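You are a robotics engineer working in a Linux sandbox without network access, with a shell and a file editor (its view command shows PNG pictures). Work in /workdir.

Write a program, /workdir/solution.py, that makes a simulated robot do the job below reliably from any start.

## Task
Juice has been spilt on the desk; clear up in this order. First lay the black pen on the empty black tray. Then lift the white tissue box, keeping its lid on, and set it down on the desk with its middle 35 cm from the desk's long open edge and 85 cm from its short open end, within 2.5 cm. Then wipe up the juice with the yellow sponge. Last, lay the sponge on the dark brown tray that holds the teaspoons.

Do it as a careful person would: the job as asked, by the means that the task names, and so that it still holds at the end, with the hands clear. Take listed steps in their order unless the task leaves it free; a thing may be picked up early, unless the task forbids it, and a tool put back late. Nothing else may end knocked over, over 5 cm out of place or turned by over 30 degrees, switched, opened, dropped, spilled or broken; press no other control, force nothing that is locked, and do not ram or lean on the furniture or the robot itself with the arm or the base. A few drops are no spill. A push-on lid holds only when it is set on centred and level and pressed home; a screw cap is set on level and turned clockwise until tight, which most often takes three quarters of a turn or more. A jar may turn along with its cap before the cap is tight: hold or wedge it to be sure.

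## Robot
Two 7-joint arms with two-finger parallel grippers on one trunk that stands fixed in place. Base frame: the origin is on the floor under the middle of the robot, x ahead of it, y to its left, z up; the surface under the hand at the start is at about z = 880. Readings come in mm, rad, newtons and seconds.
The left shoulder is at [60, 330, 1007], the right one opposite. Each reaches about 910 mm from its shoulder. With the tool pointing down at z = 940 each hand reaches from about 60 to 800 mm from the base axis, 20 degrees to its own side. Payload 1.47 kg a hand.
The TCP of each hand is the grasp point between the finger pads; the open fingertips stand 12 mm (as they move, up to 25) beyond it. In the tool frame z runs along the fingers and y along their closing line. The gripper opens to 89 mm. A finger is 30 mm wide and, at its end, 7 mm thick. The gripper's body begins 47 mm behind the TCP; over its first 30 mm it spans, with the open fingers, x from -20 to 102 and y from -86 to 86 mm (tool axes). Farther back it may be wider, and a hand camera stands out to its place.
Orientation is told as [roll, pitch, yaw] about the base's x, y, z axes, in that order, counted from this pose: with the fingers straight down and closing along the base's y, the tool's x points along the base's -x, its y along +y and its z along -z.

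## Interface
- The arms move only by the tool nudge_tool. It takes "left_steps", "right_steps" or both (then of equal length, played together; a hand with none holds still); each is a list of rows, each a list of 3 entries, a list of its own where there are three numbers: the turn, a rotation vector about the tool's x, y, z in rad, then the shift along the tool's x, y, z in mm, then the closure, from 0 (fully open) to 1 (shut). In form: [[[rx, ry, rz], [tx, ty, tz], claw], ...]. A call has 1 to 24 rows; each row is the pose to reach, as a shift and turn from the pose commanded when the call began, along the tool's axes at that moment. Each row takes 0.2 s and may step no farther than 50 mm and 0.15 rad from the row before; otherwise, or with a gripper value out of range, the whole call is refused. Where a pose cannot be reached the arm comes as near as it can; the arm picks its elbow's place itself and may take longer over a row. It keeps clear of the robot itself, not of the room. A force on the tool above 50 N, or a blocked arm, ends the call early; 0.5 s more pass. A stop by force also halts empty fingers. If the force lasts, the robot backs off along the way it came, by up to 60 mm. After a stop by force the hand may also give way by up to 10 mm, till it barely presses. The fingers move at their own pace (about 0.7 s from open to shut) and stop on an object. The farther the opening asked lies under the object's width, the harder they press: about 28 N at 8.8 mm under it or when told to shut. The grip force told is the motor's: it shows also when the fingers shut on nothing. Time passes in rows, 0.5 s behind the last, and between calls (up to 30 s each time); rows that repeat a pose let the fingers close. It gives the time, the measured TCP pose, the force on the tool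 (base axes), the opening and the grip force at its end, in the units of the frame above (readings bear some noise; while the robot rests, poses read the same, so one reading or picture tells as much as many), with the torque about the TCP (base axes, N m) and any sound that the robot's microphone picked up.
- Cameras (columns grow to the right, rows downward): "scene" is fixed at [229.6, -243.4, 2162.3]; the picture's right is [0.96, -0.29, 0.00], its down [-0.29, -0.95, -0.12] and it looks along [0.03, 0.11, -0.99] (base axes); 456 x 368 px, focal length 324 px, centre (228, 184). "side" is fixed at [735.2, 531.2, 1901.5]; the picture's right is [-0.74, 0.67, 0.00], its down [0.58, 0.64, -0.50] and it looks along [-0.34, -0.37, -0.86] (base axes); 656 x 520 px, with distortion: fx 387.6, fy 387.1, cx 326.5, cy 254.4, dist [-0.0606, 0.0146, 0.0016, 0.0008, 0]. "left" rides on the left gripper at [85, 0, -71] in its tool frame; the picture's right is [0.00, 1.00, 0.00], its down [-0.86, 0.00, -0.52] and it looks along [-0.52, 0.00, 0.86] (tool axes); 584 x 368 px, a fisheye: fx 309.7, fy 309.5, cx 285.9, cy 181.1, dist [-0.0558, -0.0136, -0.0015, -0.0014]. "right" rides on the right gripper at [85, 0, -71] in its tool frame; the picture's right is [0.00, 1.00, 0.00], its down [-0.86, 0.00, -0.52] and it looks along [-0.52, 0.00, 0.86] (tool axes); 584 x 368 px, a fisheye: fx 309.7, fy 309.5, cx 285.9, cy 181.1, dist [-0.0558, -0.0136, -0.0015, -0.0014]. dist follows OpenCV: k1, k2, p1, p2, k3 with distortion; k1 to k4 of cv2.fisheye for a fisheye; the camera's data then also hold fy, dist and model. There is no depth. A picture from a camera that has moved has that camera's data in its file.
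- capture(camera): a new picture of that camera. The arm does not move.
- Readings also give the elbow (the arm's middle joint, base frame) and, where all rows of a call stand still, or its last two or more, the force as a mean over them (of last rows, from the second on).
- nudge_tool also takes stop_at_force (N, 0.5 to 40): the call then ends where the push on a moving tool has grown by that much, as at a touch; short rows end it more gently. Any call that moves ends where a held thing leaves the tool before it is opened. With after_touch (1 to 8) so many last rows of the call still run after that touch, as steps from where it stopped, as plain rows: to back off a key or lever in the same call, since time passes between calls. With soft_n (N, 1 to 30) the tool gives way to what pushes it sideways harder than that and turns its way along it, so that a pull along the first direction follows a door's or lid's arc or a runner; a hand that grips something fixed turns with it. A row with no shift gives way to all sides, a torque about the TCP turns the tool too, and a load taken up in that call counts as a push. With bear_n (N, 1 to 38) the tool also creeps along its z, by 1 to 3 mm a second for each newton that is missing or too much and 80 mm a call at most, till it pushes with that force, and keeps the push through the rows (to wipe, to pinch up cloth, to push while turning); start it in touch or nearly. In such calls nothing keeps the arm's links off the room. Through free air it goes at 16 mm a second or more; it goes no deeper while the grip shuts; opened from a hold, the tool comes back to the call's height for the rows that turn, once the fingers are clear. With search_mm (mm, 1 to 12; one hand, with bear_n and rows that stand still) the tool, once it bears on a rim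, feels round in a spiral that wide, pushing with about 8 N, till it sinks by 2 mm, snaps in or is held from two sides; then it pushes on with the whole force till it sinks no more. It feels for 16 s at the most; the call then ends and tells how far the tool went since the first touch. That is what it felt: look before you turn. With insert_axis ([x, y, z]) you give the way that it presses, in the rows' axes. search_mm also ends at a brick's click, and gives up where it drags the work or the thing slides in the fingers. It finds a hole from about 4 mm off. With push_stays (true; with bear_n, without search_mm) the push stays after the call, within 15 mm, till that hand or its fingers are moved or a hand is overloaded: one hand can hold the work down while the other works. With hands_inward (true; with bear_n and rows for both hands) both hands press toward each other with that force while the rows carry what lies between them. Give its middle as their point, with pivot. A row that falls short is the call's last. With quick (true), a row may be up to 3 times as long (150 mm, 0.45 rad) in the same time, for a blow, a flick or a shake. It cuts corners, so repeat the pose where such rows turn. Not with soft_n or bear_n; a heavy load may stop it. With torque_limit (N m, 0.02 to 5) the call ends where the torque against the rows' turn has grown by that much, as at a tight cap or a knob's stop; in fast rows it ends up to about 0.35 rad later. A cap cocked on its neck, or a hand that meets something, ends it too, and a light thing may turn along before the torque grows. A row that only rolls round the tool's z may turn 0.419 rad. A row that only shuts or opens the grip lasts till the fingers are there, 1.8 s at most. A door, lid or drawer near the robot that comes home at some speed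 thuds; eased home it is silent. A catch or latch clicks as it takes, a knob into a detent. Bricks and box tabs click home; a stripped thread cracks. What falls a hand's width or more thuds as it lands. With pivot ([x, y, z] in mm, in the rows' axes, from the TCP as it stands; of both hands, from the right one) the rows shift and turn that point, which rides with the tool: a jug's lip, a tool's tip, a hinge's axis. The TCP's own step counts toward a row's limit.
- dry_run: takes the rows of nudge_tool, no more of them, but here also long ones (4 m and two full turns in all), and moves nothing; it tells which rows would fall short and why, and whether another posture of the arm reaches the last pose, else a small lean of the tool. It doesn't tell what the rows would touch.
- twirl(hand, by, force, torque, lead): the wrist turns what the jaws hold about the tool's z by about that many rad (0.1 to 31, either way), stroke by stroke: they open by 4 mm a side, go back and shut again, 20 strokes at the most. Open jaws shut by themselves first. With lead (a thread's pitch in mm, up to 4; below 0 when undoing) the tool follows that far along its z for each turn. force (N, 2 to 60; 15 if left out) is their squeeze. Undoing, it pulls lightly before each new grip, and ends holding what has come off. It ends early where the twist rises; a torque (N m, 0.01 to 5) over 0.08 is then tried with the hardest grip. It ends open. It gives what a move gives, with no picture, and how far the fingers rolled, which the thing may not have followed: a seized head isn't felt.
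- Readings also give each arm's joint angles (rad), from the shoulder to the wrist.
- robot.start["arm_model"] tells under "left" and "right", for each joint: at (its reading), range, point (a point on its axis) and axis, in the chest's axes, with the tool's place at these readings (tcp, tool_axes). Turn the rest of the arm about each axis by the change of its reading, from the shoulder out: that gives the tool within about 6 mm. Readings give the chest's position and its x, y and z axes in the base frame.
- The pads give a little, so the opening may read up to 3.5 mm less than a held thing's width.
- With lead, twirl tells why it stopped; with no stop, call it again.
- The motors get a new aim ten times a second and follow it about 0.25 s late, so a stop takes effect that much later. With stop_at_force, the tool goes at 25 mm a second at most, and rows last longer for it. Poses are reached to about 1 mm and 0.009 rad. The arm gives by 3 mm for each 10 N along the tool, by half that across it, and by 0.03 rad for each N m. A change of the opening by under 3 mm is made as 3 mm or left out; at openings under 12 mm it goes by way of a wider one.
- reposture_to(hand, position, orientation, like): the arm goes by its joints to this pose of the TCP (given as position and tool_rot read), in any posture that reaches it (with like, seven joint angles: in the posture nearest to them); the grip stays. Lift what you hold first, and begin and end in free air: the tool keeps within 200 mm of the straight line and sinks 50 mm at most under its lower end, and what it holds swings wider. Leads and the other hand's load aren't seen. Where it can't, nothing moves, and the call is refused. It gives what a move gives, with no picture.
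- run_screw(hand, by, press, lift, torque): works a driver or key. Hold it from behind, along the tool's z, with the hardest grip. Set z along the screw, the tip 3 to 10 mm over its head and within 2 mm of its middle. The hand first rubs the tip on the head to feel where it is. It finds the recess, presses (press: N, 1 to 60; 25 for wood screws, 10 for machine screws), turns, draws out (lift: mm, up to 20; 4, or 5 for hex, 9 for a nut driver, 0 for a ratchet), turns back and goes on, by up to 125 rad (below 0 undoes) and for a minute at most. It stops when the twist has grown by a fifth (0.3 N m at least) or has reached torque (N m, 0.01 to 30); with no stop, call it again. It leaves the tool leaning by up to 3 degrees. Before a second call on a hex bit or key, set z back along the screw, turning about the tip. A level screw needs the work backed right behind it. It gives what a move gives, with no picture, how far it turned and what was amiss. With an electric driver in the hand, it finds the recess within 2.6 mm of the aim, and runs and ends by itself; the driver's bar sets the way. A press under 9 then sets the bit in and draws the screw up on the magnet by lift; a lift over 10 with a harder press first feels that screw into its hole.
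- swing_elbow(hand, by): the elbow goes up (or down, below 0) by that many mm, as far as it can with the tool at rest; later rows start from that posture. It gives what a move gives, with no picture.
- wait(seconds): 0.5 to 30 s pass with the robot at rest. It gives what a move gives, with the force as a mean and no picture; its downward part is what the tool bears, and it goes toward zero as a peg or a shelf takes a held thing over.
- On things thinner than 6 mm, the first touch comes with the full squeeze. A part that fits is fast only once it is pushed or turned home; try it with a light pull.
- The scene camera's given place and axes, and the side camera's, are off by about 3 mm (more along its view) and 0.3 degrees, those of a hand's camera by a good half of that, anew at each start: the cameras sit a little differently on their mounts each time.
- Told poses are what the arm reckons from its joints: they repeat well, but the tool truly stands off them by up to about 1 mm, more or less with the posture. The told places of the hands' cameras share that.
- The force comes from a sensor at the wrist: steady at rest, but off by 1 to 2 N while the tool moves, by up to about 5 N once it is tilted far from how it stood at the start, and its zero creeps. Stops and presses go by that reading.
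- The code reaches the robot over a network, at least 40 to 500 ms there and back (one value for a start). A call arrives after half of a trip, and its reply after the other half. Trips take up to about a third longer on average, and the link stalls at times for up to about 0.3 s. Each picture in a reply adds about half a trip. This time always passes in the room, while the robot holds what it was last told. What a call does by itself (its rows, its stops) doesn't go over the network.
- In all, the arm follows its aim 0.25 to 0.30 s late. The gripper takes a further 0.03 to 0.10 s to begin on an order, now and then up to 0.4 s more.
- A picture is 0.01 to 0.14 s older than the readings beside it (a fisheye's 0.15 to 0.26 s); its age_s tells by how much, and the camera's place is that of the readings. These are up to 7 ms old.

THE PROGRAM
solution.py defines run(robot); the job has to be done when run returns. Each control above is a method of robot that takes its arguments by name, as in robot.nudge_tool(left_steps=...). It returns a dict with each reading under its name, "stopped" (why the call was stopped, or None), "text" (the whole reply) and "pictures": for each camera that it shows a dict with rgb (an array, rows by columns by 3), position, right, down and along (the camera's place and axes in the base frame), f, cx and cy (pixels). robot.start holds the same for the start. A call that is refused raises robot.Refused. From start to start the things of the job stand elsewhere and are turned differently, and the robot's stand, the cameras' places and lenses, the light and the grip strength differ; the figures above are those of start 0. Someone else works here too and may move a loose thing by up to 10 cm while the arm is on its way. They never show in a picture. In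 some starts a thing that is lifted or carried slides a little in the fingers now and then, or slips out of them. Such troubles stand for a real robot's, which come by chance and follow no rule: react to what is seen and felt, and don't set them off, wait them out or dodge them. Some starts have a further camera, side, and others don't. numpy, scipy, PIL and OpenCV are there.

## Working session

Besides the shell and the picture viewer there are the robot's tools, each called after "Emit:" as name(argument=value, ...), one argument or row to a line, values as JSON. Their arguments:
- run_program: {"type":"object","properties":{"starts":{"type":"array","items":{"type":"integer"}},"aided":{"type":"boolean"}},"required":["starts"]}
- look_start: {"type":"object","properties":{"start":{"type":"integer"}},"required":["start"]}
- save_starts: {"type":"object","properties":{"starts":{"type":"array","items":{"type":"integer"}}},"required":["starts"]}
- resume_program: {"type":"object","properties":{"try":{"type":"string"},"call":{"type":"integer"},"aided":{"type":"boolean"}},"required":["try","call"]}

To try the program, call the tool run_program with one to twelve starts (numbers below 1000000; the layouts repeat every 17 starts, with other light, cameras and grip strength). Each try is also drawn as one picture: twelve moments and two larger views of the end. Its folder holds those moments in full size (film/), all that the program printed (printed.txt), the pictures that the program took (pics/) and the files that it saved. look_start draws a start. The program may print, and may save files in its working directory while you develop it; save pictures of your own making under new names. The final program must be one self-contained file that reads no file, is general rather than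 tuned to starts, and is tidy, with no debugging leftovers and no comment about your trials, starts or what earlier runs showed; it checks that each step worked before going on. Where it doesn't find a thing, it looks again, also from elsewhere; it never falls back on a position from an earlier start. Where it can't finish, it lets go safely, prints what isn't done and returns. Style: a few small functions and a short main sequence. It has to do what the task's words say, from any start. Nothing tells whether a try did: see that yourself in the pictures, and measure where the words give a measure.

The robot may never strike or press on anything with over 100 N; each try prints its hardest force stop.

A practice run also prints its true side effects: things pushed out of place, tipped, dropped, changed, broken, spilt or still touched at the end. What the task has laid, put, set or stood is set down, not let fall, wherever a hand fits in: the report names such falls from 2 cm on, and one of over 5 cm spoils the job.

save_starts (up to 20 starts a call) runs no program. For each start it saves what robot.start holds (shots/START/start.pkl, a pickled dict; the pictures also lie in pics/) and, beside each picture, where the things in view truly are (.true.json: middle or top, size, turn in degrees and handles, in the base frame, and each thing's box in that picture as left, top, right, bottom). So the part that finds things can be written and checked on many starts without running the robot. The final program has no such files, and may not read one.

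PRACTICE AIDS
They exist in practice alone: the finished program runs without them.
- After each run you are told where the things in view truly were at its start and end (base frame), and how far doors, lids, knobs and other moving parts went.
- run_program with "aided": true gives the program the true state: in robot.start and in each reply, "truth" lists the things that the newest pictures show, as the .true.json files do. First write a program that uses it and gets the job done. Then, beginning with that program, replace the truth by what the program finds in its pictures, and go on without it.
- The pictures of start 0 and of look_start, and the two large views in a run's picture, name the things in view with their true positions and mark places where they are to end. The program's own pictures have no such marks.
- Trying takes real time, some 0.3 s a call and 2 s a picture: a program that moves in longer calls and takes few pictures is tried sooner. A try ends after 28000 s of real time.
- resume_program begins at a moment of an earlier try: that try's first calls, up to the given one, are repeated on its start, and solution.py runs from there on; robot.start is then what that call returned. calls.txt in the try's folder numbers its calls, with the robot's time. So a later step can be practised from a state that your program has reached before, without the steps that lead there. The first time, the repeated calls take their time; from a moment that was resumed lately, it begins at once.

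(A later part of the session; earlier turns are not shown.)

```bash
cd /workdir && cat build.sh && cat dev/p1_head.py && cat dev/p2_see.py
```

```text
#!/bin/sh
cd /workdir
cat dev/p1_head.py dev/p2_see.py dev/p3_move.py dev/p4_job.py > dev/core.py
if [ "$1" = final ]; then grep -v 'view.score' dev/core.py > solution.py; else cat dev/core.py dev/p9_dev.py > solution.py; fi
python3 -c "import ast;ast.parse(open('solution.py').read())"
"""Clears up spilt juice: pen onto the black tray, tissue box to its place, juice wiped up,
sponge onto the brown tray. Lengths are in mm and angles in degrees, in the base frame.

A thing's place is (x, y, direction of its long side). A hand's pose is (x, y, z, yaw, pitch);
a positive pitch swings the fingertips toward the side on which the hand's camera sits.
"""
from collections import namedtuple

import cv2
import numpy as np
from scipy.spatial.transform import Rotation

DESK = 880.0
FROM_LONG_EDGE, FROM_SHORT_END = 350.0, 850.0
TRAY_FLOOR = 4.0  # over the desk
LIFT = 40.0  # things are carried low, just clear of the trays' rims
HIGH = DESK + 365  # a hand up here clears all that stands on the desk
SPONGE_GRIP, BOX_GRIP = 33.0, 27.0  # the TCP's height over the desk as it takes them
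BOX_SPAN = 146.0  # between the TCPs when the fingertips touch the box's long walls
TRIES = 6

WIDE = 89.0
REACH = 620.0  # from a shoulder, for a hand that points down at the desk
TOOL_DOWN = np.diag([-1.0, 1.0, -1.0])
SIDE = {"left": 1, "right": -1}
SHOULDER = {"left": np.array([60, 330]), "right": np.array([60, -330])}
# Where each hand looks from when it searches: (x, y, yaw).
LOOKOUTS = {"left": [(370, 340, 25), (480, 170, 90), (330, 130, 10), (380, 470, 60), (300, 380, 90)],
            "right": [(370, -300, -15), (400, -440, -70), (330, -110, -10), (480, -200, -90), (270, -420, -90)]}

# Weights on the logarithms of red, green and blue. Differences of such a mix between
# neighbouring spots depend little on exposure and colour cast.
DARK, WHITE = (-0.5, -0.33, -0.17), (-0.6, 0.3, 1.3)
WARM, RED, YELLOW = (1, 0, -1), (1, -1, 0), (-0.5, 1.5, -1)

# size: outline seen from above; levels: heights over the desk between which it has that outline;
# contrast: how far it stands out from the desk in its colour.
Thing = namedtuple("Thing", "name size levels colour contrast")
BLACK_TRAY = Thing("black tray", (328, 267), (16,), DARK, 0.4)
BROWN_TRAY = Thing("brown tray", (360, 300), (16,), DARK, 0.4)
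BOX = Thing("tissue box", (228, 108), (0, 58), WHITE, 0.6)
SPONGE = Thing("sponge", (92, 60), (2, 28), YELLOW, 0.6)


class Failed(Exception):
    """A step of the job can't be finished."""


def unit(angle):
    return np.array([np.cos(np.radians(angle)), np.sin(np.radians(angle))])


def heading(way):
    return np.degrees(np.arctan2(way[1], way[0]))


def axes(angle):
    """Rows: the direction of that angle and the one to its left."""
    return np.array([unit(angle), unit(angle + 90)])


def nearest_turn(angle, wanted, period=180):
    """The angle that equals the given one modulo the period and lies nearest to the wanted one."""
    return wanted + (angle - wanted + period / 2) % period - period / 2


def same_place(one, other):
    return np.linalg.norm(one[:2] - other[:2]) < 12 and abs(nearest_turn(one[2] - other[2], 0)) < 10


def margin(points, place, size):
    """How far the points lie inside a rectangle (below 0: outside)."""
    local = (np.asarray(points)[..., :2] - place[:2]) @ axes(place[2]).T
    return (np.array(size) / 2 - np.abs(local)).min(axis=-1)


# ---------------------------------------------------------------- seeing

def project(picture, points):
    """Pixels of points in a hand's fisheye picture, and whether they lie within its image circle."""
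    rays = points - picture["position"]
    x, y, z = (rays @ picture[axis] for axis in ("right", "down", "along"))
    off_axis = np.hypot(x, y) + 1e-9
    angle = np.arctan2(off_axis, z)
    scale = angle * np.polyval([*picture["dist"][::-1], 1], angle ** 2) / off_axis
    pixels = np.stack([picture["cx"] + picture["f"] * scale * x,
                       picture["cy"] + picture["fy"] * scale * y], axis=-1)
    return pixels.astype(np.float32), angle < 1.0


def grid(centre, reach, cell, angle=0):
    steps = np.arange(-(reach // cell), reach // cell + 1) * cell
    return centre[:2] + np.dstack(np.meshgrid(steps, steps, indexing="ij")) @ axes(angle)


class View:
    """A hand camera's picture, in which the gripper and what it holds are blanked out."""

    def __init__(self, picture, blocks):
        self.picture = picture
        self.logs = np.log(cv2.GaussianBlur(picture["rgb"].astype(np.float32), (0, 0), 0.8) + 5)
        hidden = np.zeros(self.logs.shape[:2], np.uint8)
        for corners in blocks:
            cv2.fillConvexPoly(hidden, cv2.convexHull(project(picture, corners)[0]).astype(np.int32), 1)
        self.logs[cv2.dilate(hidden, np.ones((7, 7))) > 0] = np.nan
        ahead = picture["along"][:2] * (picture["position"][2] - DESK) * 0.5
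        self.centre = picture["position"][:2] + ahead

    def flat(self, colour, points, levels=(0,)):
        """The colour mix over a grid of points, NaN where unseen. With two levels the lesser value
        counts, which leaves the footprint of an upright thing that stands out in this colour."""
        mix = self.logs @ np.float32(colour)
        maps = []
        for level in levels:
            pixels, inside = project(self.picture, np.dstack([points, np.full(points.shape[:2], DESK + level)]))
            maps.append(np.where(inside, cv2.remap(mix, pixels, None, cv2.INTER_LINEAR, borderValue=np.nan), np.nan))
        return np.min(maps, axis=0)


def shifted(values, by, axis):
    """The map's values from so many cells further along the axis."""
    move = np.float32([[1, 0, -by * axis], [0, 1, -by * (1 - axis)]])
    return cv2.warpAffine(values, move, values.shape[::-1], borderValue=np.nan)


def turned(values, angle):
    """The square map with its first axis laid along that direction."""
    middle = (len(values) - 1) / 2
    turn = cv2.getRotationMatrix2D((middle, middle), -angle, 1)
    return cv2.warpAffine(values, turn, values.shape[:2], borderValue=(np.nan, np.nan))


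def rise(values, cells, axis, contrast):
    """How clearly the values step up along an axis, from -1 to 1."""
    return np.tanh((shifted(values, cells, axis) - shifted(values, -cells, axis)) / contrast)


def mean_along(values, cells, axis, least=0.3):
    """Running mean along an axis over the seen cells; NaN where too few are seen."""
    window = (1, int(cells) | 1) if axis == 0 else (int(cells) | 1, 1)
    seen = cv2.blur(np.isfinite(values).astype(np.float32), window, borderType=cv2.BORDER_CONSTANT)
    total = cv2.blur(np.nan_to_num(values), window, borderType=cv2.BORDER_CONSTANT)
    return np.where(seen > least, total / np.maximum(seen, least), np.nan)


def best_place(values, points, angles, rate):
    """The score and the place at which the rating is highest, with the map turned to each of the angles."""
    centre, best = points.mean(axis=(0, 1)), (-np.inf, None)
    for angle in angles:
        scores = np.nan_to_num(rate(turned(values, angle)))
        index = np.unravel_index(scores.argmax(), scores.shape)
        if scores[index] > best[0]:
            best = (scores[index], np.append(centre + (points[index] - centre) @ axes(angle), angle))
    return best


def rate_outline(values, thing, cell):
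    """How well all four sides of the thing's outline stand out around each cell, up to 1."""
    sides = []
    for axis in (0, 1):
        across, along = thing.size[axis], thing.size[1 - axis]
        edges = rise(values, min(8, 0.4 * across) / cell, axis, thing.contrast)
        edges = mean_along(edges, 0.85 * along / cell, 1 - axis)
        sides += [shifted(edges, -across / 2 / cell, axis), -shifted(edges, across / 2 / cell, axis)]
    sides = np.nan_to_num(sides)
    return 0.7 * sides.mean(axis=0) + 0.3 * sides.min(axis=0)


def find(view, thing, near=None):
    """The thing's place, or None if the view doesn't show it."""
    place, reach = (view.centre, 600) if near is None else (near, 150 + thing.size[0] / 2)
    angles = np.arange(0, 180, 3)
    for cell in (4, 1.5):
        points = grid(place, reach, cell)
        values = view.flat(thing.colour, points, thing.levels)
        score, place = best_place(values, points, angles, lambda aligned: rate_outline(aligned, thing, cell))
        reach, angles = 30 + 0.6 * thing.size[0], place[2] + np.arange(-3, 4)
    view.score = score
    return place if score > 0.55 else None


def rate_pen(maps):
    """On the desk the pen shows as a thin dark bar, on the black tray only by its two silver ends.
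    Takes the darkness of both in cells of 2 mm, and adds up what speaks for a pen around each cell."""
    desk, tray = cv2.split(maps)
    left, right = shifted(desk, 5, 1), shifted(desk, -5, 1)
    unlike = (np.abs(left - right) - 0.3).clip(0)
    bar = np.nan_to_num(np.tanh((desk - np.maximum(left, right) - unlike - 0.05) / 0.2)).clip(-0.25)
    score, stub = cv2.blur(bar, (1, 55)), cv2.blur(bar.clip(0), (1, 15))
    beside = np.minimum(shifted(tray, 4, 1), shifted(tray, -4, 1))
    for end in (-1, 1):
        shine = np.nan_to_num(np.minimum(beside, shifted(tray, 6 * end, 0)) - tray)
        silver = cv2.dilate(np.tanh((shine - 0.08) / 0.3).clip(0), np.ones((3, 1)))
        score += np.nan_to_num(shifted(silver, 33 * end, 0) - shifted(stub, 45 * end, 0)) / 2
    return score


def find_pen(view, desk, tray, near=None, fallen=False):
    """The pen's place, or None. Only one that has fallen at the place near is looked for on the tray too."""
    points = grid(view.centre, 500, 2) if near is None else grid(near, 150 if fallen else 200, 2)
    dark = cv2.GaussianBlur(view.flat(DARK, points, (7,)), (3, 3), 1)
    white, inside = view.flat(WHITE, points), margin(points, tray, BLACK_TRAY.size)
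    bare = (inside < -3) & ((points - desk[:2]) @ unit(desk[2]) > -2) & (white < np.nanmedian(white[inside < 0]) + 0.7)
    bare &= np.linalg.norm(points - SHOULDER["right"], axis=2) < REACH
    maps = np.dstack([np.where(bare, dark, np.nan), np.where((inside > 0) & fallen, dark, np.nan)])
    angles = near[2] + np.arange(-40, 41, 2) if fallen else np.arange(0, 180, 3)
    score, place = best_place(maps, points, angles, rate_pen)
    view.score = score
    return place if score > 0.55 else None


def find_edge(view, angles=np.arange(-20, 20.1, 0.5)):
    """A point on the desk's long edge with the direction that leads from it into the desk, or None.
    The desk is warmer in colour than the floor and the robot's stand."""
    def rate_rows(warm):
        scores = np.zeros_like(warm)
        scores[:, len(warm) // 2] = 2 * np.nansum(rise(warm, 3, 0, 0.2), axis=1)
        return scores

    points = grid(view.centre, 650, 2)
    length, edge = best_place(view.flat(WARM, points), points, angles, rate_rows)
    view.score = length
    return edge if length > 200 else None


def find_corner(view):
    """Where the desk's long edge meets its open end, with the direction into the desk, or None."""
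    edge = find_edge(view)
    if edge is None:
        return None
    points = grid(edge, 650, 2, edge[2])[325:425]
    warm = view.flat(WARM, points)[5:]
    drop = np.nan_to_num(-rise(warm, 3, 1, 0.2))
    lasting = sum(np.nan_to_num(np.tanh((shifted(warm, -3, 1) - shifted(warm, far, 1)) / 0.2)) for far in (20, 40))
    ends = np.minimum(drop, lasting)[:20].mean(axis=0) + drop.mean(axis=0)
    view.score = ends.max()
    return np.append(points[0, ends.argmax()], edge[2]) if ends.max() > 0.7 else None


def orange_patches(view, centre, reach, least):
    """The patches that are redder than the desk by that much: (points, redness, cut off by the view's border)."""
    points = grid(centre, reach, 2)
    red, yellow, dark = (cv2.GaussianBlur(view.flat(colour, points), (0, 0), 1) for colour in (RED, YELLOW, DARK))
    red, yellow, dark = (values - np.nanmedian(values) for values in (red, yellow, dark))
    _, labels = cv2.connectedComponents(np.uint8((red > least) & (yellow > -0.05) & (yellow < 0.6) & (dark < 0.6)))
    border = cv2.dilate(np.uint8(np.isnan(red)), np.ones((5, 5))) > 0
    patches = [labels == label for label in np.flatnonzero(np.bincount(labels.ravel()) > 10) if label]
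    return [(points[patch], np.median(red[patch]), border[patch].any()) for patch in patches]


def find_juice(view):
    """Points that cover the puddle, or None. Cork coasters are paler than juice, and round."""
    best = (0.17, None)
    for points, redness, cut in orange_patches(view, view.centre, 450, 0.11):
        area, radius = 4 * len(points), cv2.minEnclosingCircle(np.float32(points))[1]
        rank = redness - 0.06 * (area > 0.82 * np.pi * radius ** 2)
        if area > 1000 and not cut and rank > best[0]:
            best = (rank, points)
    view.score = best[0]
    return best[1]


def find_brown_tray(view):
    """The brown tray's place and the place on it where least lies in the sponge's way, or None."""
    tray = find(view, BROWN_TRAY)
    if tray is None:
        return None
    points = grid(tray, 200, 2, tray[2])
    dark = view.flat(DARK, points, (8,))
    detail = np.abs(cv2.GaussianBlur(dark, (0, 0), 1.5) - cv2.GaussianBlur(dark, (0, 0), 5))
    cost = cv2.blur(np.nan_to_num(detail, nan=0.3), (55, 55)) + 1e-4 * np.linalg.norm(points, axis=2)
    cost[margin(points, tray, BROWN_TRAY.size) < 80] = np.inf
    return tray, np.append(points[np.unravel_index(cost.argmin(), cost.shape)], tray[2] + 90)
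```

```bash
cd /workdir && cat dev/p3_move.py && cat dev/p4_job.py
```

```text
# ---------------------------------------------------------------- moving

def tip_length(opening):
    """How far the fingertips stand beyond the TCP."""
    return np.interp(opening, [22, 40, 62, WIDE], [25.2, 24.3, 20.7, 12.5])


def block(xs, ys, zs):
    return np.array(np.meshgrid(xs, ys, zs), float).reshape(3, -1).T


def gripper_blocks(opening):
    """Corners of convex blocks, in the tool frame, that enclose what a hand's camera sees of its gripper."""
    half, tip = opening / 2, tip_length(opening)

    def section(inner, outer, z):
        return block([-15, 15], [half + inner, half + outer], [z])
    finger = np.vstack([section(-3, 9, tip), section(-3, 19, tip - 58)])
    knuckle = np.vstack([section(4, 28, tip - 40), section(4, 48, tip - 62), section(4, 48, -70)])
    return [finger, knuckle, finger * [1, -1, 1], knuckle * [1, -1, 1], block([-20, 18], [-80, 0, 80], [-56, -75])]


def easy_yaw(hand, place):
    """Of the two yaws that lie along a thing, the one that keeps the wrist well inside its range."""
    return nearest_turn(place[2], heading(place[:2] - SHOULDER[hand]) + 140 * SIDE[hand])


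class Hands:
    """Both hands, moved in straight lines between poses of the base frame."""

    def __init__(self, robot):
        self.robot, self.now = robot, robot.start
        self.opening = {"left": WIDE, "right": WIDE}

    def read(self, hand, name):
        return np.array(self.now[f"{hand}_{name}"], float)

    def frame(self, hand):
        turn = Rotation.from_euler("xyz", self.read(hand, "tool_rot")).as_matrix() @ TOOL_DOWN
        return self.read(hand, "position"), turn

    def pose(self, hand):
        _, pitch, yaw = np.degrees(self.read(hand, "tool_rot"))
        return np.append(self.read(hand, "position"), [nearest_turn(yaw, 140 * SIDE[hand], 360), pitch])

    def rows(self, hand, poses):
        position, turn = self.frame(hand)
        aims = Rotation.from_euler("yz", np.array(poses)[:, [4, 3]], degrees=True).as_matrix() @ TOOL_DOWN
        return [[Rotation.from_matrix(turn.T @ aim).as_rotvec().tolist(), ((pose[:3] - position) @ turn).tolist(),
                 1 - self.opening[hand] / WIDE] for pose, aim in zip(poses, aims)]

    def play(self, paths, **options):
        """Runs through the given poses; tells whether it got to their end unstopped."""
        steps = {f"{hand}_steps": self.rows(hand, poses) for hand, poses in paths.items()}
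        self.now = self.robot.nudge_tool(**steps, **options)
        return not self.now["stopped"]

    def move(self, goals, stride=45, **options):
        """Eases the hands to their goals, by at most the stride a row; tells whether nothing stopped them."""
        for _ in range(6):
            ways = {hand: np.array(goal, float) - self.pose(hand) for hand, goal in goals.items()}
            lengths = [(np.linalg.norm(way[:3]) / stride, np.linalg.norm(way[3:]) / 7.5) for way in ways.values()]
            count = int(1.5 * np.max(lengths)) + 1
            time = np.linspace(0, 1, min(count, 24) + 1)[1:, None]
            shares = time ** 2 * (3 - 2 * time) * min(1, 24 / count)
            if not self.play({hand: self.pose(hand) + shares * way for hand, way in ways.items()}, **options):
                return False
            if count <= 24:
                return True
        return False

    def level(self, hand, height, stride=45, **options):
        """Moves a hand straight up or down to that height over the desk."""
        goal = self.pose(hand)
        goal[2] = DESK + height
        return self.move({hand: goal}, stride, **options)

    def height(self, hand):
        return self.pose(hand)[2] - DESK

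    def feel_down(self, hand, height, force=4):
        """Lowers a hand gently till it touches or reaches that height; gives the height reached."""
        for _ in range(3):
            before = self.height(hand)
            self.level(hand, height, 5, stop_at_force=force)
            if not height + 5 < self.height(hand) < before - 1.5:
                break
        return self.height(hand)

    def grip(self, hand, opening):
        self.opening[hand] = opening
        self.play({hand: [self.pose(hand)]})

    def let_go(self, hand, opening):
        self.grip(hand, opening)
        self.level(hand, 150, 25)

    def view(self, hand):
        position, turn = self.frame(hand)
        blocks = [position + corners @ turn.T for corners in gripper_blocks(self.read(hand, "grip_width"))]
        return View(self.robot.capture(camera=hand)["pictures"][hand], blocks)

    def go_high(self, **spots):
        """Raises hands clear of what they are near, then takes them to (x, y, yaw), the cameras looking down."""
        low = {hand: self.pose(hand) for hand in spots if self.height(hand) < 130}
        if low:
            self.move({hand: [*pose[:2], DESK + 150, *pose[3:]] for hand, pose in low.items()})
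        self.opening.update({hand: WIDE for hand in spots})
        self.move({hand: (x, y, HIGH, yaw, 15) for hand, (x, y, yaw) in spots.items()})

    def search(self, hand, name, finder, first=None):
        """What the finder makes of the first view that shows it, from one lookout after another."""
        for x, y, yaw in ([first] if first else []) + LOOKOUTS[hand]:
            if np.abs(self.pose(hand) - (x, y, HIGH, yaw, 15)).max() > 8:
                self.go_high(**{hand: (x, y, yaw)})
            found = finder(self.view(hand))
            if found is not None:
                return found
        raise Failed(f"the {name} is nowhere to be seen")

    def locate(self, hand, thing, first=None):
        return self.search(hand, thing.name, lambda view: find(view, thing), first)


# ---------------------------------------------------------------- the job

def measure_desk(hands):
    """The desk's corner, seen from right above it, with its direction taken over a good length of its edge."""
    corner = hands.search("left", "desk's corner", find_corner)
    left, right = ((110, -70), (110, -FROM_SHORT_END)) @ axes(corner[2]) + corner[:2]
    hands.go_high(left=(*left, 25), right=(*right, -10))
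    corner = hands.search("left", "desk's corner", find_corner, (*left, 25))
    edge = find_edge(hands.view("right"), corner[2] + np.arange(-1.5, 1.6, 0.25))
    if edge is not None and abs(heading(corner - edge) - 90 - corner[2]) < 1.5:
        corner[2] = heading(corner - edge) - 90
    return corner


def close_in(hands, place, poses, look, heights):
    """Comes down over a thing in stages, following it with the cameras. Gives its place, or None if it is lost."""
    for height in heights:
        for _ in range(3):
            hands.move(poses(place, height))
            before, place = place, look(place)
            if place is None:
                return None
            if same_place(place, before):
                break
    hands.move(poses(place, heights[-1]))
    return place


def close_in_on(hands, hand, thing, place, skip=()):
    return close_in(hands, place, lambda spot, height: {hand: (*spot[:2], DESK + height, easy_yaw(hand, spot), 0)},
                    lambda spot: find(hands.view(hand), thing, spot, skip), (160, 90))


def holds_pen(hands):
    return 5 < hands.read("right", "grip_width") < 17


def pick_pen(hands, pen, tray, skip):
    """One try at gripping the pen, which may also lie across the tray's rim."""
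    hands.opening["right"] = 40
    if margin(pen, tray, BLACK_TRAY.size) > -5 or close_in_on(hands, "right", PEN, pen, skip) is None:
        hands.move({"right": (*pen[:2], DESK + 90, easy_yaw("right", pen), 0)})
    touch = hands.feel_down("right", tip_length(40) - 3)
    hands.level("right", touch + 2)
    if touch < tip_length(40) + 20:
        hands.grip("right", 0)
    return holds_pen(hands)


def lay_pen(hands, tray):
    """Takes the gripped pen to the middle of the tray; tells whether it stayed in the fingers all the way."""
    rest = tip_length(0) + TRAY_FLOOR
    hands.level("right", rest + LIFT, 12)
    if holds_pen(hands):
        hands.move({"right": (*tray[:2], *hands.pose("right")[2:])}, 25)
    if holds_pen(hands):
        hands.level("right", hands.feel_down("right", rest - 3) + 2)
    return holds_pen(hands)


def pen_ends(pen):
    return pen[:2] + np.outer([-70, 70], unit(pen[2]))


def put_pen_on_tray(hands, desk):
    def find_pen(view):
        on_desk = find(view, PEN, skip=skip)
        return find_pen_on_tray(view, tray) if on_desk is None and lifted else on_desk

    floor = (np.append(desk[:2] - 510 * unit(desk[2]), desk[2]), (1000, 5000))
    tray, lifted = hands.locate("right", BLACK_TRAY), False
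    for _ in range(TRIES):
        skip = [floor, (tray, np.add(BLACK_TRAY.size, 8))]
        pen = hands.search("right", PEN.name, find_pen, (*tray[:2] + (30, 0), -15) if lifted else None)
        if margin(pen_ends(pen), tray, BLACK_TRAY.size).min() > 5:
            return
        gripped = pick_pen(hands, pen, tray, skip)
        lifted = lifted or gripped
        laid = gripped and lay_pen(hands, tray)
        pen = hands.pose("right")[[0, 1, 3]]
        hands.let_go("right", 35)
        tray = hands.locate("right", BLACK_TRAY)
        if laid and margin(pen_ends(pen), tray, BLACK_TRAY.size).min() > 30:
            return
    raise Failed("the pen couldn't be brought to the tray")


def box_poses(box, height, gap=20):
    """Poses on either side of the box: the open fingers slant toward it, their tips that far from its walls."""
    across = nearest_turn(box[2] + 90, 90)
    reach = (BOX_SPAN / 2 + gap) * unit(across)
    return {hand: (*(box[:2] + side * reach), DESK + height, across - 90 + 90 * side, 45)
            for hand, side in SIDE.items()}


def see_box(hands, near):
    """The mean of the places at which the two hands' cameras see the box, or None."""
    seen = [place for place in (find(hands.view(hand), BOX, near) for hand in SIDE) if place is not None]
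    return np.mean([(x, y, nearest_turn(angle, seen[0][2])) for x, y, angle in seen], axis=0) if seen else None


def between_hands(hands):
    """The place of a box that lies between the hands."""
    left, right = (hands.read(hand, "position")[:2] for hand in SIDE)
    return np.append((left + right) / 2, heading(left - right) - 90)


def load(hands):
    return -sum(hands.read(hand, "contact_force")[2] for hand in SIDE)


def press_box(hands, shift=None, stride=14):
    """Presses the box between the hands while they shift that far; tells whether it is still clamped."""
    def span():
        return hands.read("left", "position") - hands.read("right", "position")

    press = dict(bear_n=22, hands_inward=True, pivot=(span() / 2 @ hands.frame("right")[1]).tolist())
    if shift is None:
        hands.play({hand: [hands.pose(hand)] * 8 for hand in SIDE}, **press)
    else:
        hands.move({hand: hands.pose(hand) + (*shift, 0, 0) for hand in SIDE}, stride, **press)
    squeeze = np.linalg.norm(hands.read("left", "contact_force") - hands.read("right", "contact_force")) / 2
    return squeeze > 10 and abs(np.linalg.norm(span()) - BOX_SPAN) < 7


def carry_box(hands, box, goal):
    """Lifts the box that stands between the fingers, takes it on while its weight is felt, and sets it down."""
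    empty = load(hands)
    hands.move(box_poses(box, BOX_GRIP, 1), 6)
    clamped = press_box(hands)
    goal = goal + between_hands(hands)[:2] - box[:2]
    clamped = clamped and press_box(hands, (0, 0, LIFT), 7)
    for legs in range(int(np.linalg.norm(goal - box[:2]) / 80) + 1, 0, -1):
        if clamped and load(hands) > empty + 1:
            clamped = press_box(hands, (*(goal - between_hands(hands)[:2]) / legs, 0))
    if clamped:
        press_box(hands, (0, 0, BOX_GRIP - 1 - np.mean([hands.height(hand) for hand in SIDE])), 6)


def shift_box(hands, box, goal):
    """One try at taking the box to the goal. Ends with the hands above it, and gives the place between them."""
    box = close_in(hands, box, box_poses, lambda near: see_box(hands, near), (150, 95))
    if box is not None and hands.move(box_poses(box, BOX_GRIP), 6, stop_at_force=7):
        seen = see_box(hands, box)
        if seen is None or same_place(seen, box):
            carry_box(hands, box, goal)
    box, height = between_hands(hands), hands.height("left")
    for gap in (12, 20):
        hands.move(box_poses(box, height, gap), 6)
    hands.move(box_poses(box, 150, 30), 30)
    return box


def move_box(hands, desk):
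    goal = desk[:2] + (FROM_LONG_EDGE, -FROM_SHORT_END) @ axes(desk[2])
    box = hands.locate("right", BOX, LOOKOUTS["right"][2])
    for _ in range(TRIES):
        box = see_box(hands, shift_box(hands, box, goal))
        if box is None:
            hands.go_high(left=LOOKOUTS["left"][0], right=LOOKOUTS["right"][2])
            box = hands.locate("right", BOX, LOOKOUTS["right"][2])
        if np.linalg.norm(box[:2] - goal) < 11:
            return
    raise Failed("the box couldn't be set down at its place")


def holds_sponge(hands):
    return hands.read("left", "grip_force") > 2.5 and hands.read("left", "grip_width") > 30


def pick_sponge(hands):
    """Takes up the sponge, unless the left hand holds it already."""
    for _ in range(TRIES):
        if holds_sponge(hands):
            return
        if hands.height("left") < 130:
            hands.let_go("left", 80)
        sponge = hands.locate("left", SPONGE)
        hands.opening["left"] = 80
        sponge = close_in_on(hands, "left", SPONGE, sponge)
        if sponge is not None and hands.feel_down("left", SPONGE_GRIP) < SPONGE_GRIP + 6:
            seen = find(hands.view("left"), SPONGE, sponge)
            if seen is None or same_place(seen, sponge):
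                hands.grip("left", 42)
                hands.level("left", SPONGE_GRIP + LIFT, 12)
    if not holds_sponge(hands):
        raise Failed("the sponge couldn't be picked up")


def carry_sponge(hands, x, y, yaw=90, stride=25, **options):
    """Moves the sponge at its present height, if it is still held."""
    if holds_sponge(hands):
        hands.move({"left": (x, y, hands.pose("left")[2], yaw, 0)}, stride, **options)


def wipe_over(hands, points):
    """Presses the sponge on the desk and takes it to and fro over the points, in overlapping lanes."""
    (near, right), (far, left) = points.min(axis=0), points.max(axis=0)
    lanes = np.linspace(right + 10, left - 10, int((left - right) / 40) + 1)
    first, *stops = [(x, y) for y in lanes for x in (near - 12, far + 12, near - 12)]
    carry_sponge(hands, *first)
    if holds_sponge(hands):
        hands.feel_down("left", SPONGE_GRIP, 3)
        for stop in stops:
            carry_sponge(hands, *stop, stride=14, bear_n=5)
        hands.level("left", SPONGE_GRIP + LIFT, 12)


def wipe_juice(hands):
    """The left hand wipes and then stands aside, while the right hand's camera looks for what is left."""
    wet = hands.search("left", "juice", find_juice)
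    x, y = (wet.min(axis=0) + wet.max(axis=0)) / 2
    area, size = np.array([x, y, 0]), np.ptp(wet, axis=0) + 70
    hands.go_high(right=(x, y - 330, -10))
    for _ in range(TRIES):
        pick_sponge(hands)
        wipe_over(hands, wet)
        carry_sponge(hands, x, y + size[1] / 2 + 75)
        if holds_sponge(hands):
            patches = [points for points, _, _ in orange_patches(hands.view("right"), area, 150, 0.07)
                       if margin(points.mean(axis=0), area, size) > 0]
            if not patches:
                return
            wet = np.vstack(patches)
    raise Failed("some juice is left")


def put_sponge_on_tray(hands, spot):
    for _ in range(TRIES):
        pick_sponge(hands)
        carry_sponge(hands, *spot[:2], nearest_turn(spot[2], 100))
        if holds_sponge(hands):
            hands.feel_down("left", SPONGE_GRIP + TRAY_FLOOR - 1)
        hands.let_go("left", 78)
        tray, _ = hands.search("left", BROWN_TRAY.name, find_brown_tray, LOOKOUTS["left"][1])
        if margin(hands.locate("left", SPONGE, LOOKOUTS["left"][1]), tray, BROWN_TRAY.size) > 55:
            return
    raise Failed("the sponge couldn't be brought to the tray")


def stand_clear(hands):
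    """Sets down whatever a hand still holds, and raises both hands."""
    for hand, holds in (("left", holds_sponge), ("right", holds_pen)):
        if holds(hands):
            hands.feel_down(hand, tip_length(0))
            hands.let_go(hand, hands.opening[hand] + 35)
    hands.go_high(left=LOOKOUTS["left"][0], right=LOOKOUTS["right"][0])


def run(robot):
    hands = Hands(robot)
    to_do = ["pen onto the black tray", "tissue box to its place", "wiping up the juice", "sponge onto the brown tray"]
    try:
        stand_clear(hands)
        desk = measure_desk(hands)
        put_pen_on_tray(hands, desk)
        to_do.pop(0)
        move_box(hands, desk)
        to_do.pop(0)
        stand_clear(hands)
        _, spot = hands.search("left", BROWN_TRAY.name, find_brown_tray, LOOKOUTS["left"][1])
        wipe_juice(hands)
        to_do.pop(0)
        put_sponge_on_tray(hands, spot)
    except (Failed, robot.Refused) as trouble:
        print(f"Stopped: {trouble}. Not done: {', '.join(to_do)}.")
    stand_clear(hands)
```

```bash
cd /workdir && cat dev/p9_dev.py && cat tr.sh && cat lv.py && ls && ls runs | tail -20
```

```text
# ======== development logging
import pickle as _pk, traceback as _tb, inspect as _ins
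_LOG=[]; _OUT=[]
def _say(*a): _OUT.append(' '.join(str(x) for x in a))
def _caller():
    return '/'.join(f.function for f in _ins.stack(0)[2:8][::-1] if f.function not in('_run','run','move','play','<listcomp>','<genexpr>','<lambda>','<module>','close_in','search','locate','w','level') and f.filename==_ins.stack(0)[0].filename)
class _Spy:
    def __init__(s,robot): s.r=robot; s.start=robot.start; s.Refused=robot.Refused; s.n=0; s.last=robot.start
    def __getattr__(s,name):
        def call(**k):
            r=getattr(s.r,name)(**k); s.n+=1
            if name=='capture':
                _LOG.append(dict(n=s.n,cam=k['camera'],pic=r['pictures'][k['camera']],truth=r.get('truth'),who=_caller(),now={a:b for a,b in s.last.items() if a not in('pictures','truth','text')}))
                _say(s.n,'capture',k['camera'],_caller())
            elif name=='dry_run': _say(s.n,'dry',r['text'][:300])
            else:
                s.last=r
                hs=[h for h in SIDE if h+'_steps' in k or k.get('hand')==h] or list(SIDE)
                t=r['text']; extra=t[t.find('chest axes'):].split('\n')[1:]
                extra=[x for x in extra if x and not x.startswith(('stops so far','hardest'))]
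                _say(s.n,'t%.1f'%r['t'],_caller(),*['%s %s %d,%d F%s w%.1f/%.1f e%d'%(h[0].upper(),r[h+'_position'],round(np.degrees(r[h+'_tool_rot'][2])),round(np.degrees(r[h+'_tool_rot'][1])),r[h+'_contact_force'],r[h+'_grip_width'],r[h+'_grip_force'],r[h+'_elbow'][2]) for h in hs],'; '.join(x.replace('the force on the tool changed by as much as was asked; the commanded pose now lies on the row\'s line, as far along as the tool got','touch') for x in extra)[:260])
            return r
        return call
def _wrap(fn):
    def w(view,*a,**k):
        p=fn(view,*a,**k); msg=''
        if a and isinstance(a[0],Thing):
            msg=a[0].name; T=[t for t in (_LOG[-1]['truth'] or []) if t['name']==a[0].name]
            if T: msg+=' true %s %s'%(T[0].get('centre',T[0].get('top')),T[0].get('yaw',''))
            _LOG[-1].setdefault('finds',[]).append((a[0].name,a[1:],k,p))
        _say('      ',fn.__name__,None if p is None else (np.round(p,1).tolist() if np.size(p)<7 else np.round(p.mean(0)).tolist()),'score',np.round(getattr(view,'score',0),2),msg)
        return p
    return w
find,find_corner,find_edge,find_juice,find_pen_on_tray,find_brown_tray=map(_wrap,(find,find_corner,find_edge,find_juice,find_pen_on_tray,find_brown_tray))
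_md=measure_desk
def measure_desk(h):
    d=_md(h); _say('       desk',d.round(2).tolist(),'goal',(d[:2]+(350,-850)@axes(d[2])).round(1).tolist()); return d
_run=run
def run(robot):
    try: _run(_Spy(robot))
    except BaseException: _say(_tb.format_exc()); print(_tb.format_exc()[-300:])
    finally:
        open('trace.txt','w').write('\n'.join(_OUT)+'\n')
        _pk.dump(_LOG,open('log.pkl','wb'))
#!/bin/sh
# tr.sh run [from [to]]
grep -v capture /workdir/runs/$1/trace.txt | sed 's/put_pen_on_tray/ppt/; s/move_box.shift_box/sb/;s/wipe_juice/wj/;s/put_sponge_on_tray/pst/' | cut -c1-${W:-190} | sed -n "${2:-1},${3:-999}p"
# lv.py OUT COLS GAIN run:n ...  -> montage of logged captures
import sys,pickle,cv2,numpy as np
ims=[]
for a in sys.argv[4:]:
    r,ns=a.split(':'); log=pickle.load(open(f'runs/{r}/log.pkl','rb'))
    for n in ns.split(','):
        e=[e for e in log if e['n']==int(n)][0]
        im=np.clip(e['pic']['rgb'][...,::-1]*float(sys.argv[3]),0,255).astype(np.uint8).copy()
        cv2.putText(im,f"{r}:{n} {e['cam']}",(5,15),0,0.5,(0,255,255),1); ims.append(im)
c=int(sys.argv[2])
while len(ims)%c: ims.append(np.zeros_like(ims[0]))
cv2.imwrite(sys.argv[1],np.vstack([np.hstack(ims[i:i+c]) for i in range(0,len(ims),c)]))
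build.sh
dev
dev_v1
lv.py
mont.py
mp.py
pics
runs
shots
solution.py
start0
tab.py
tr.sh
007_start6
007_start7
007_start8
008_start0
009_start1
009_start2
009_start3
009_start4
009_start5
009_start6
009_start7
009_start8
010_start10
010_start11
010_start12
010_start13
010_start14
010_start15
010_start16
010_start9
```

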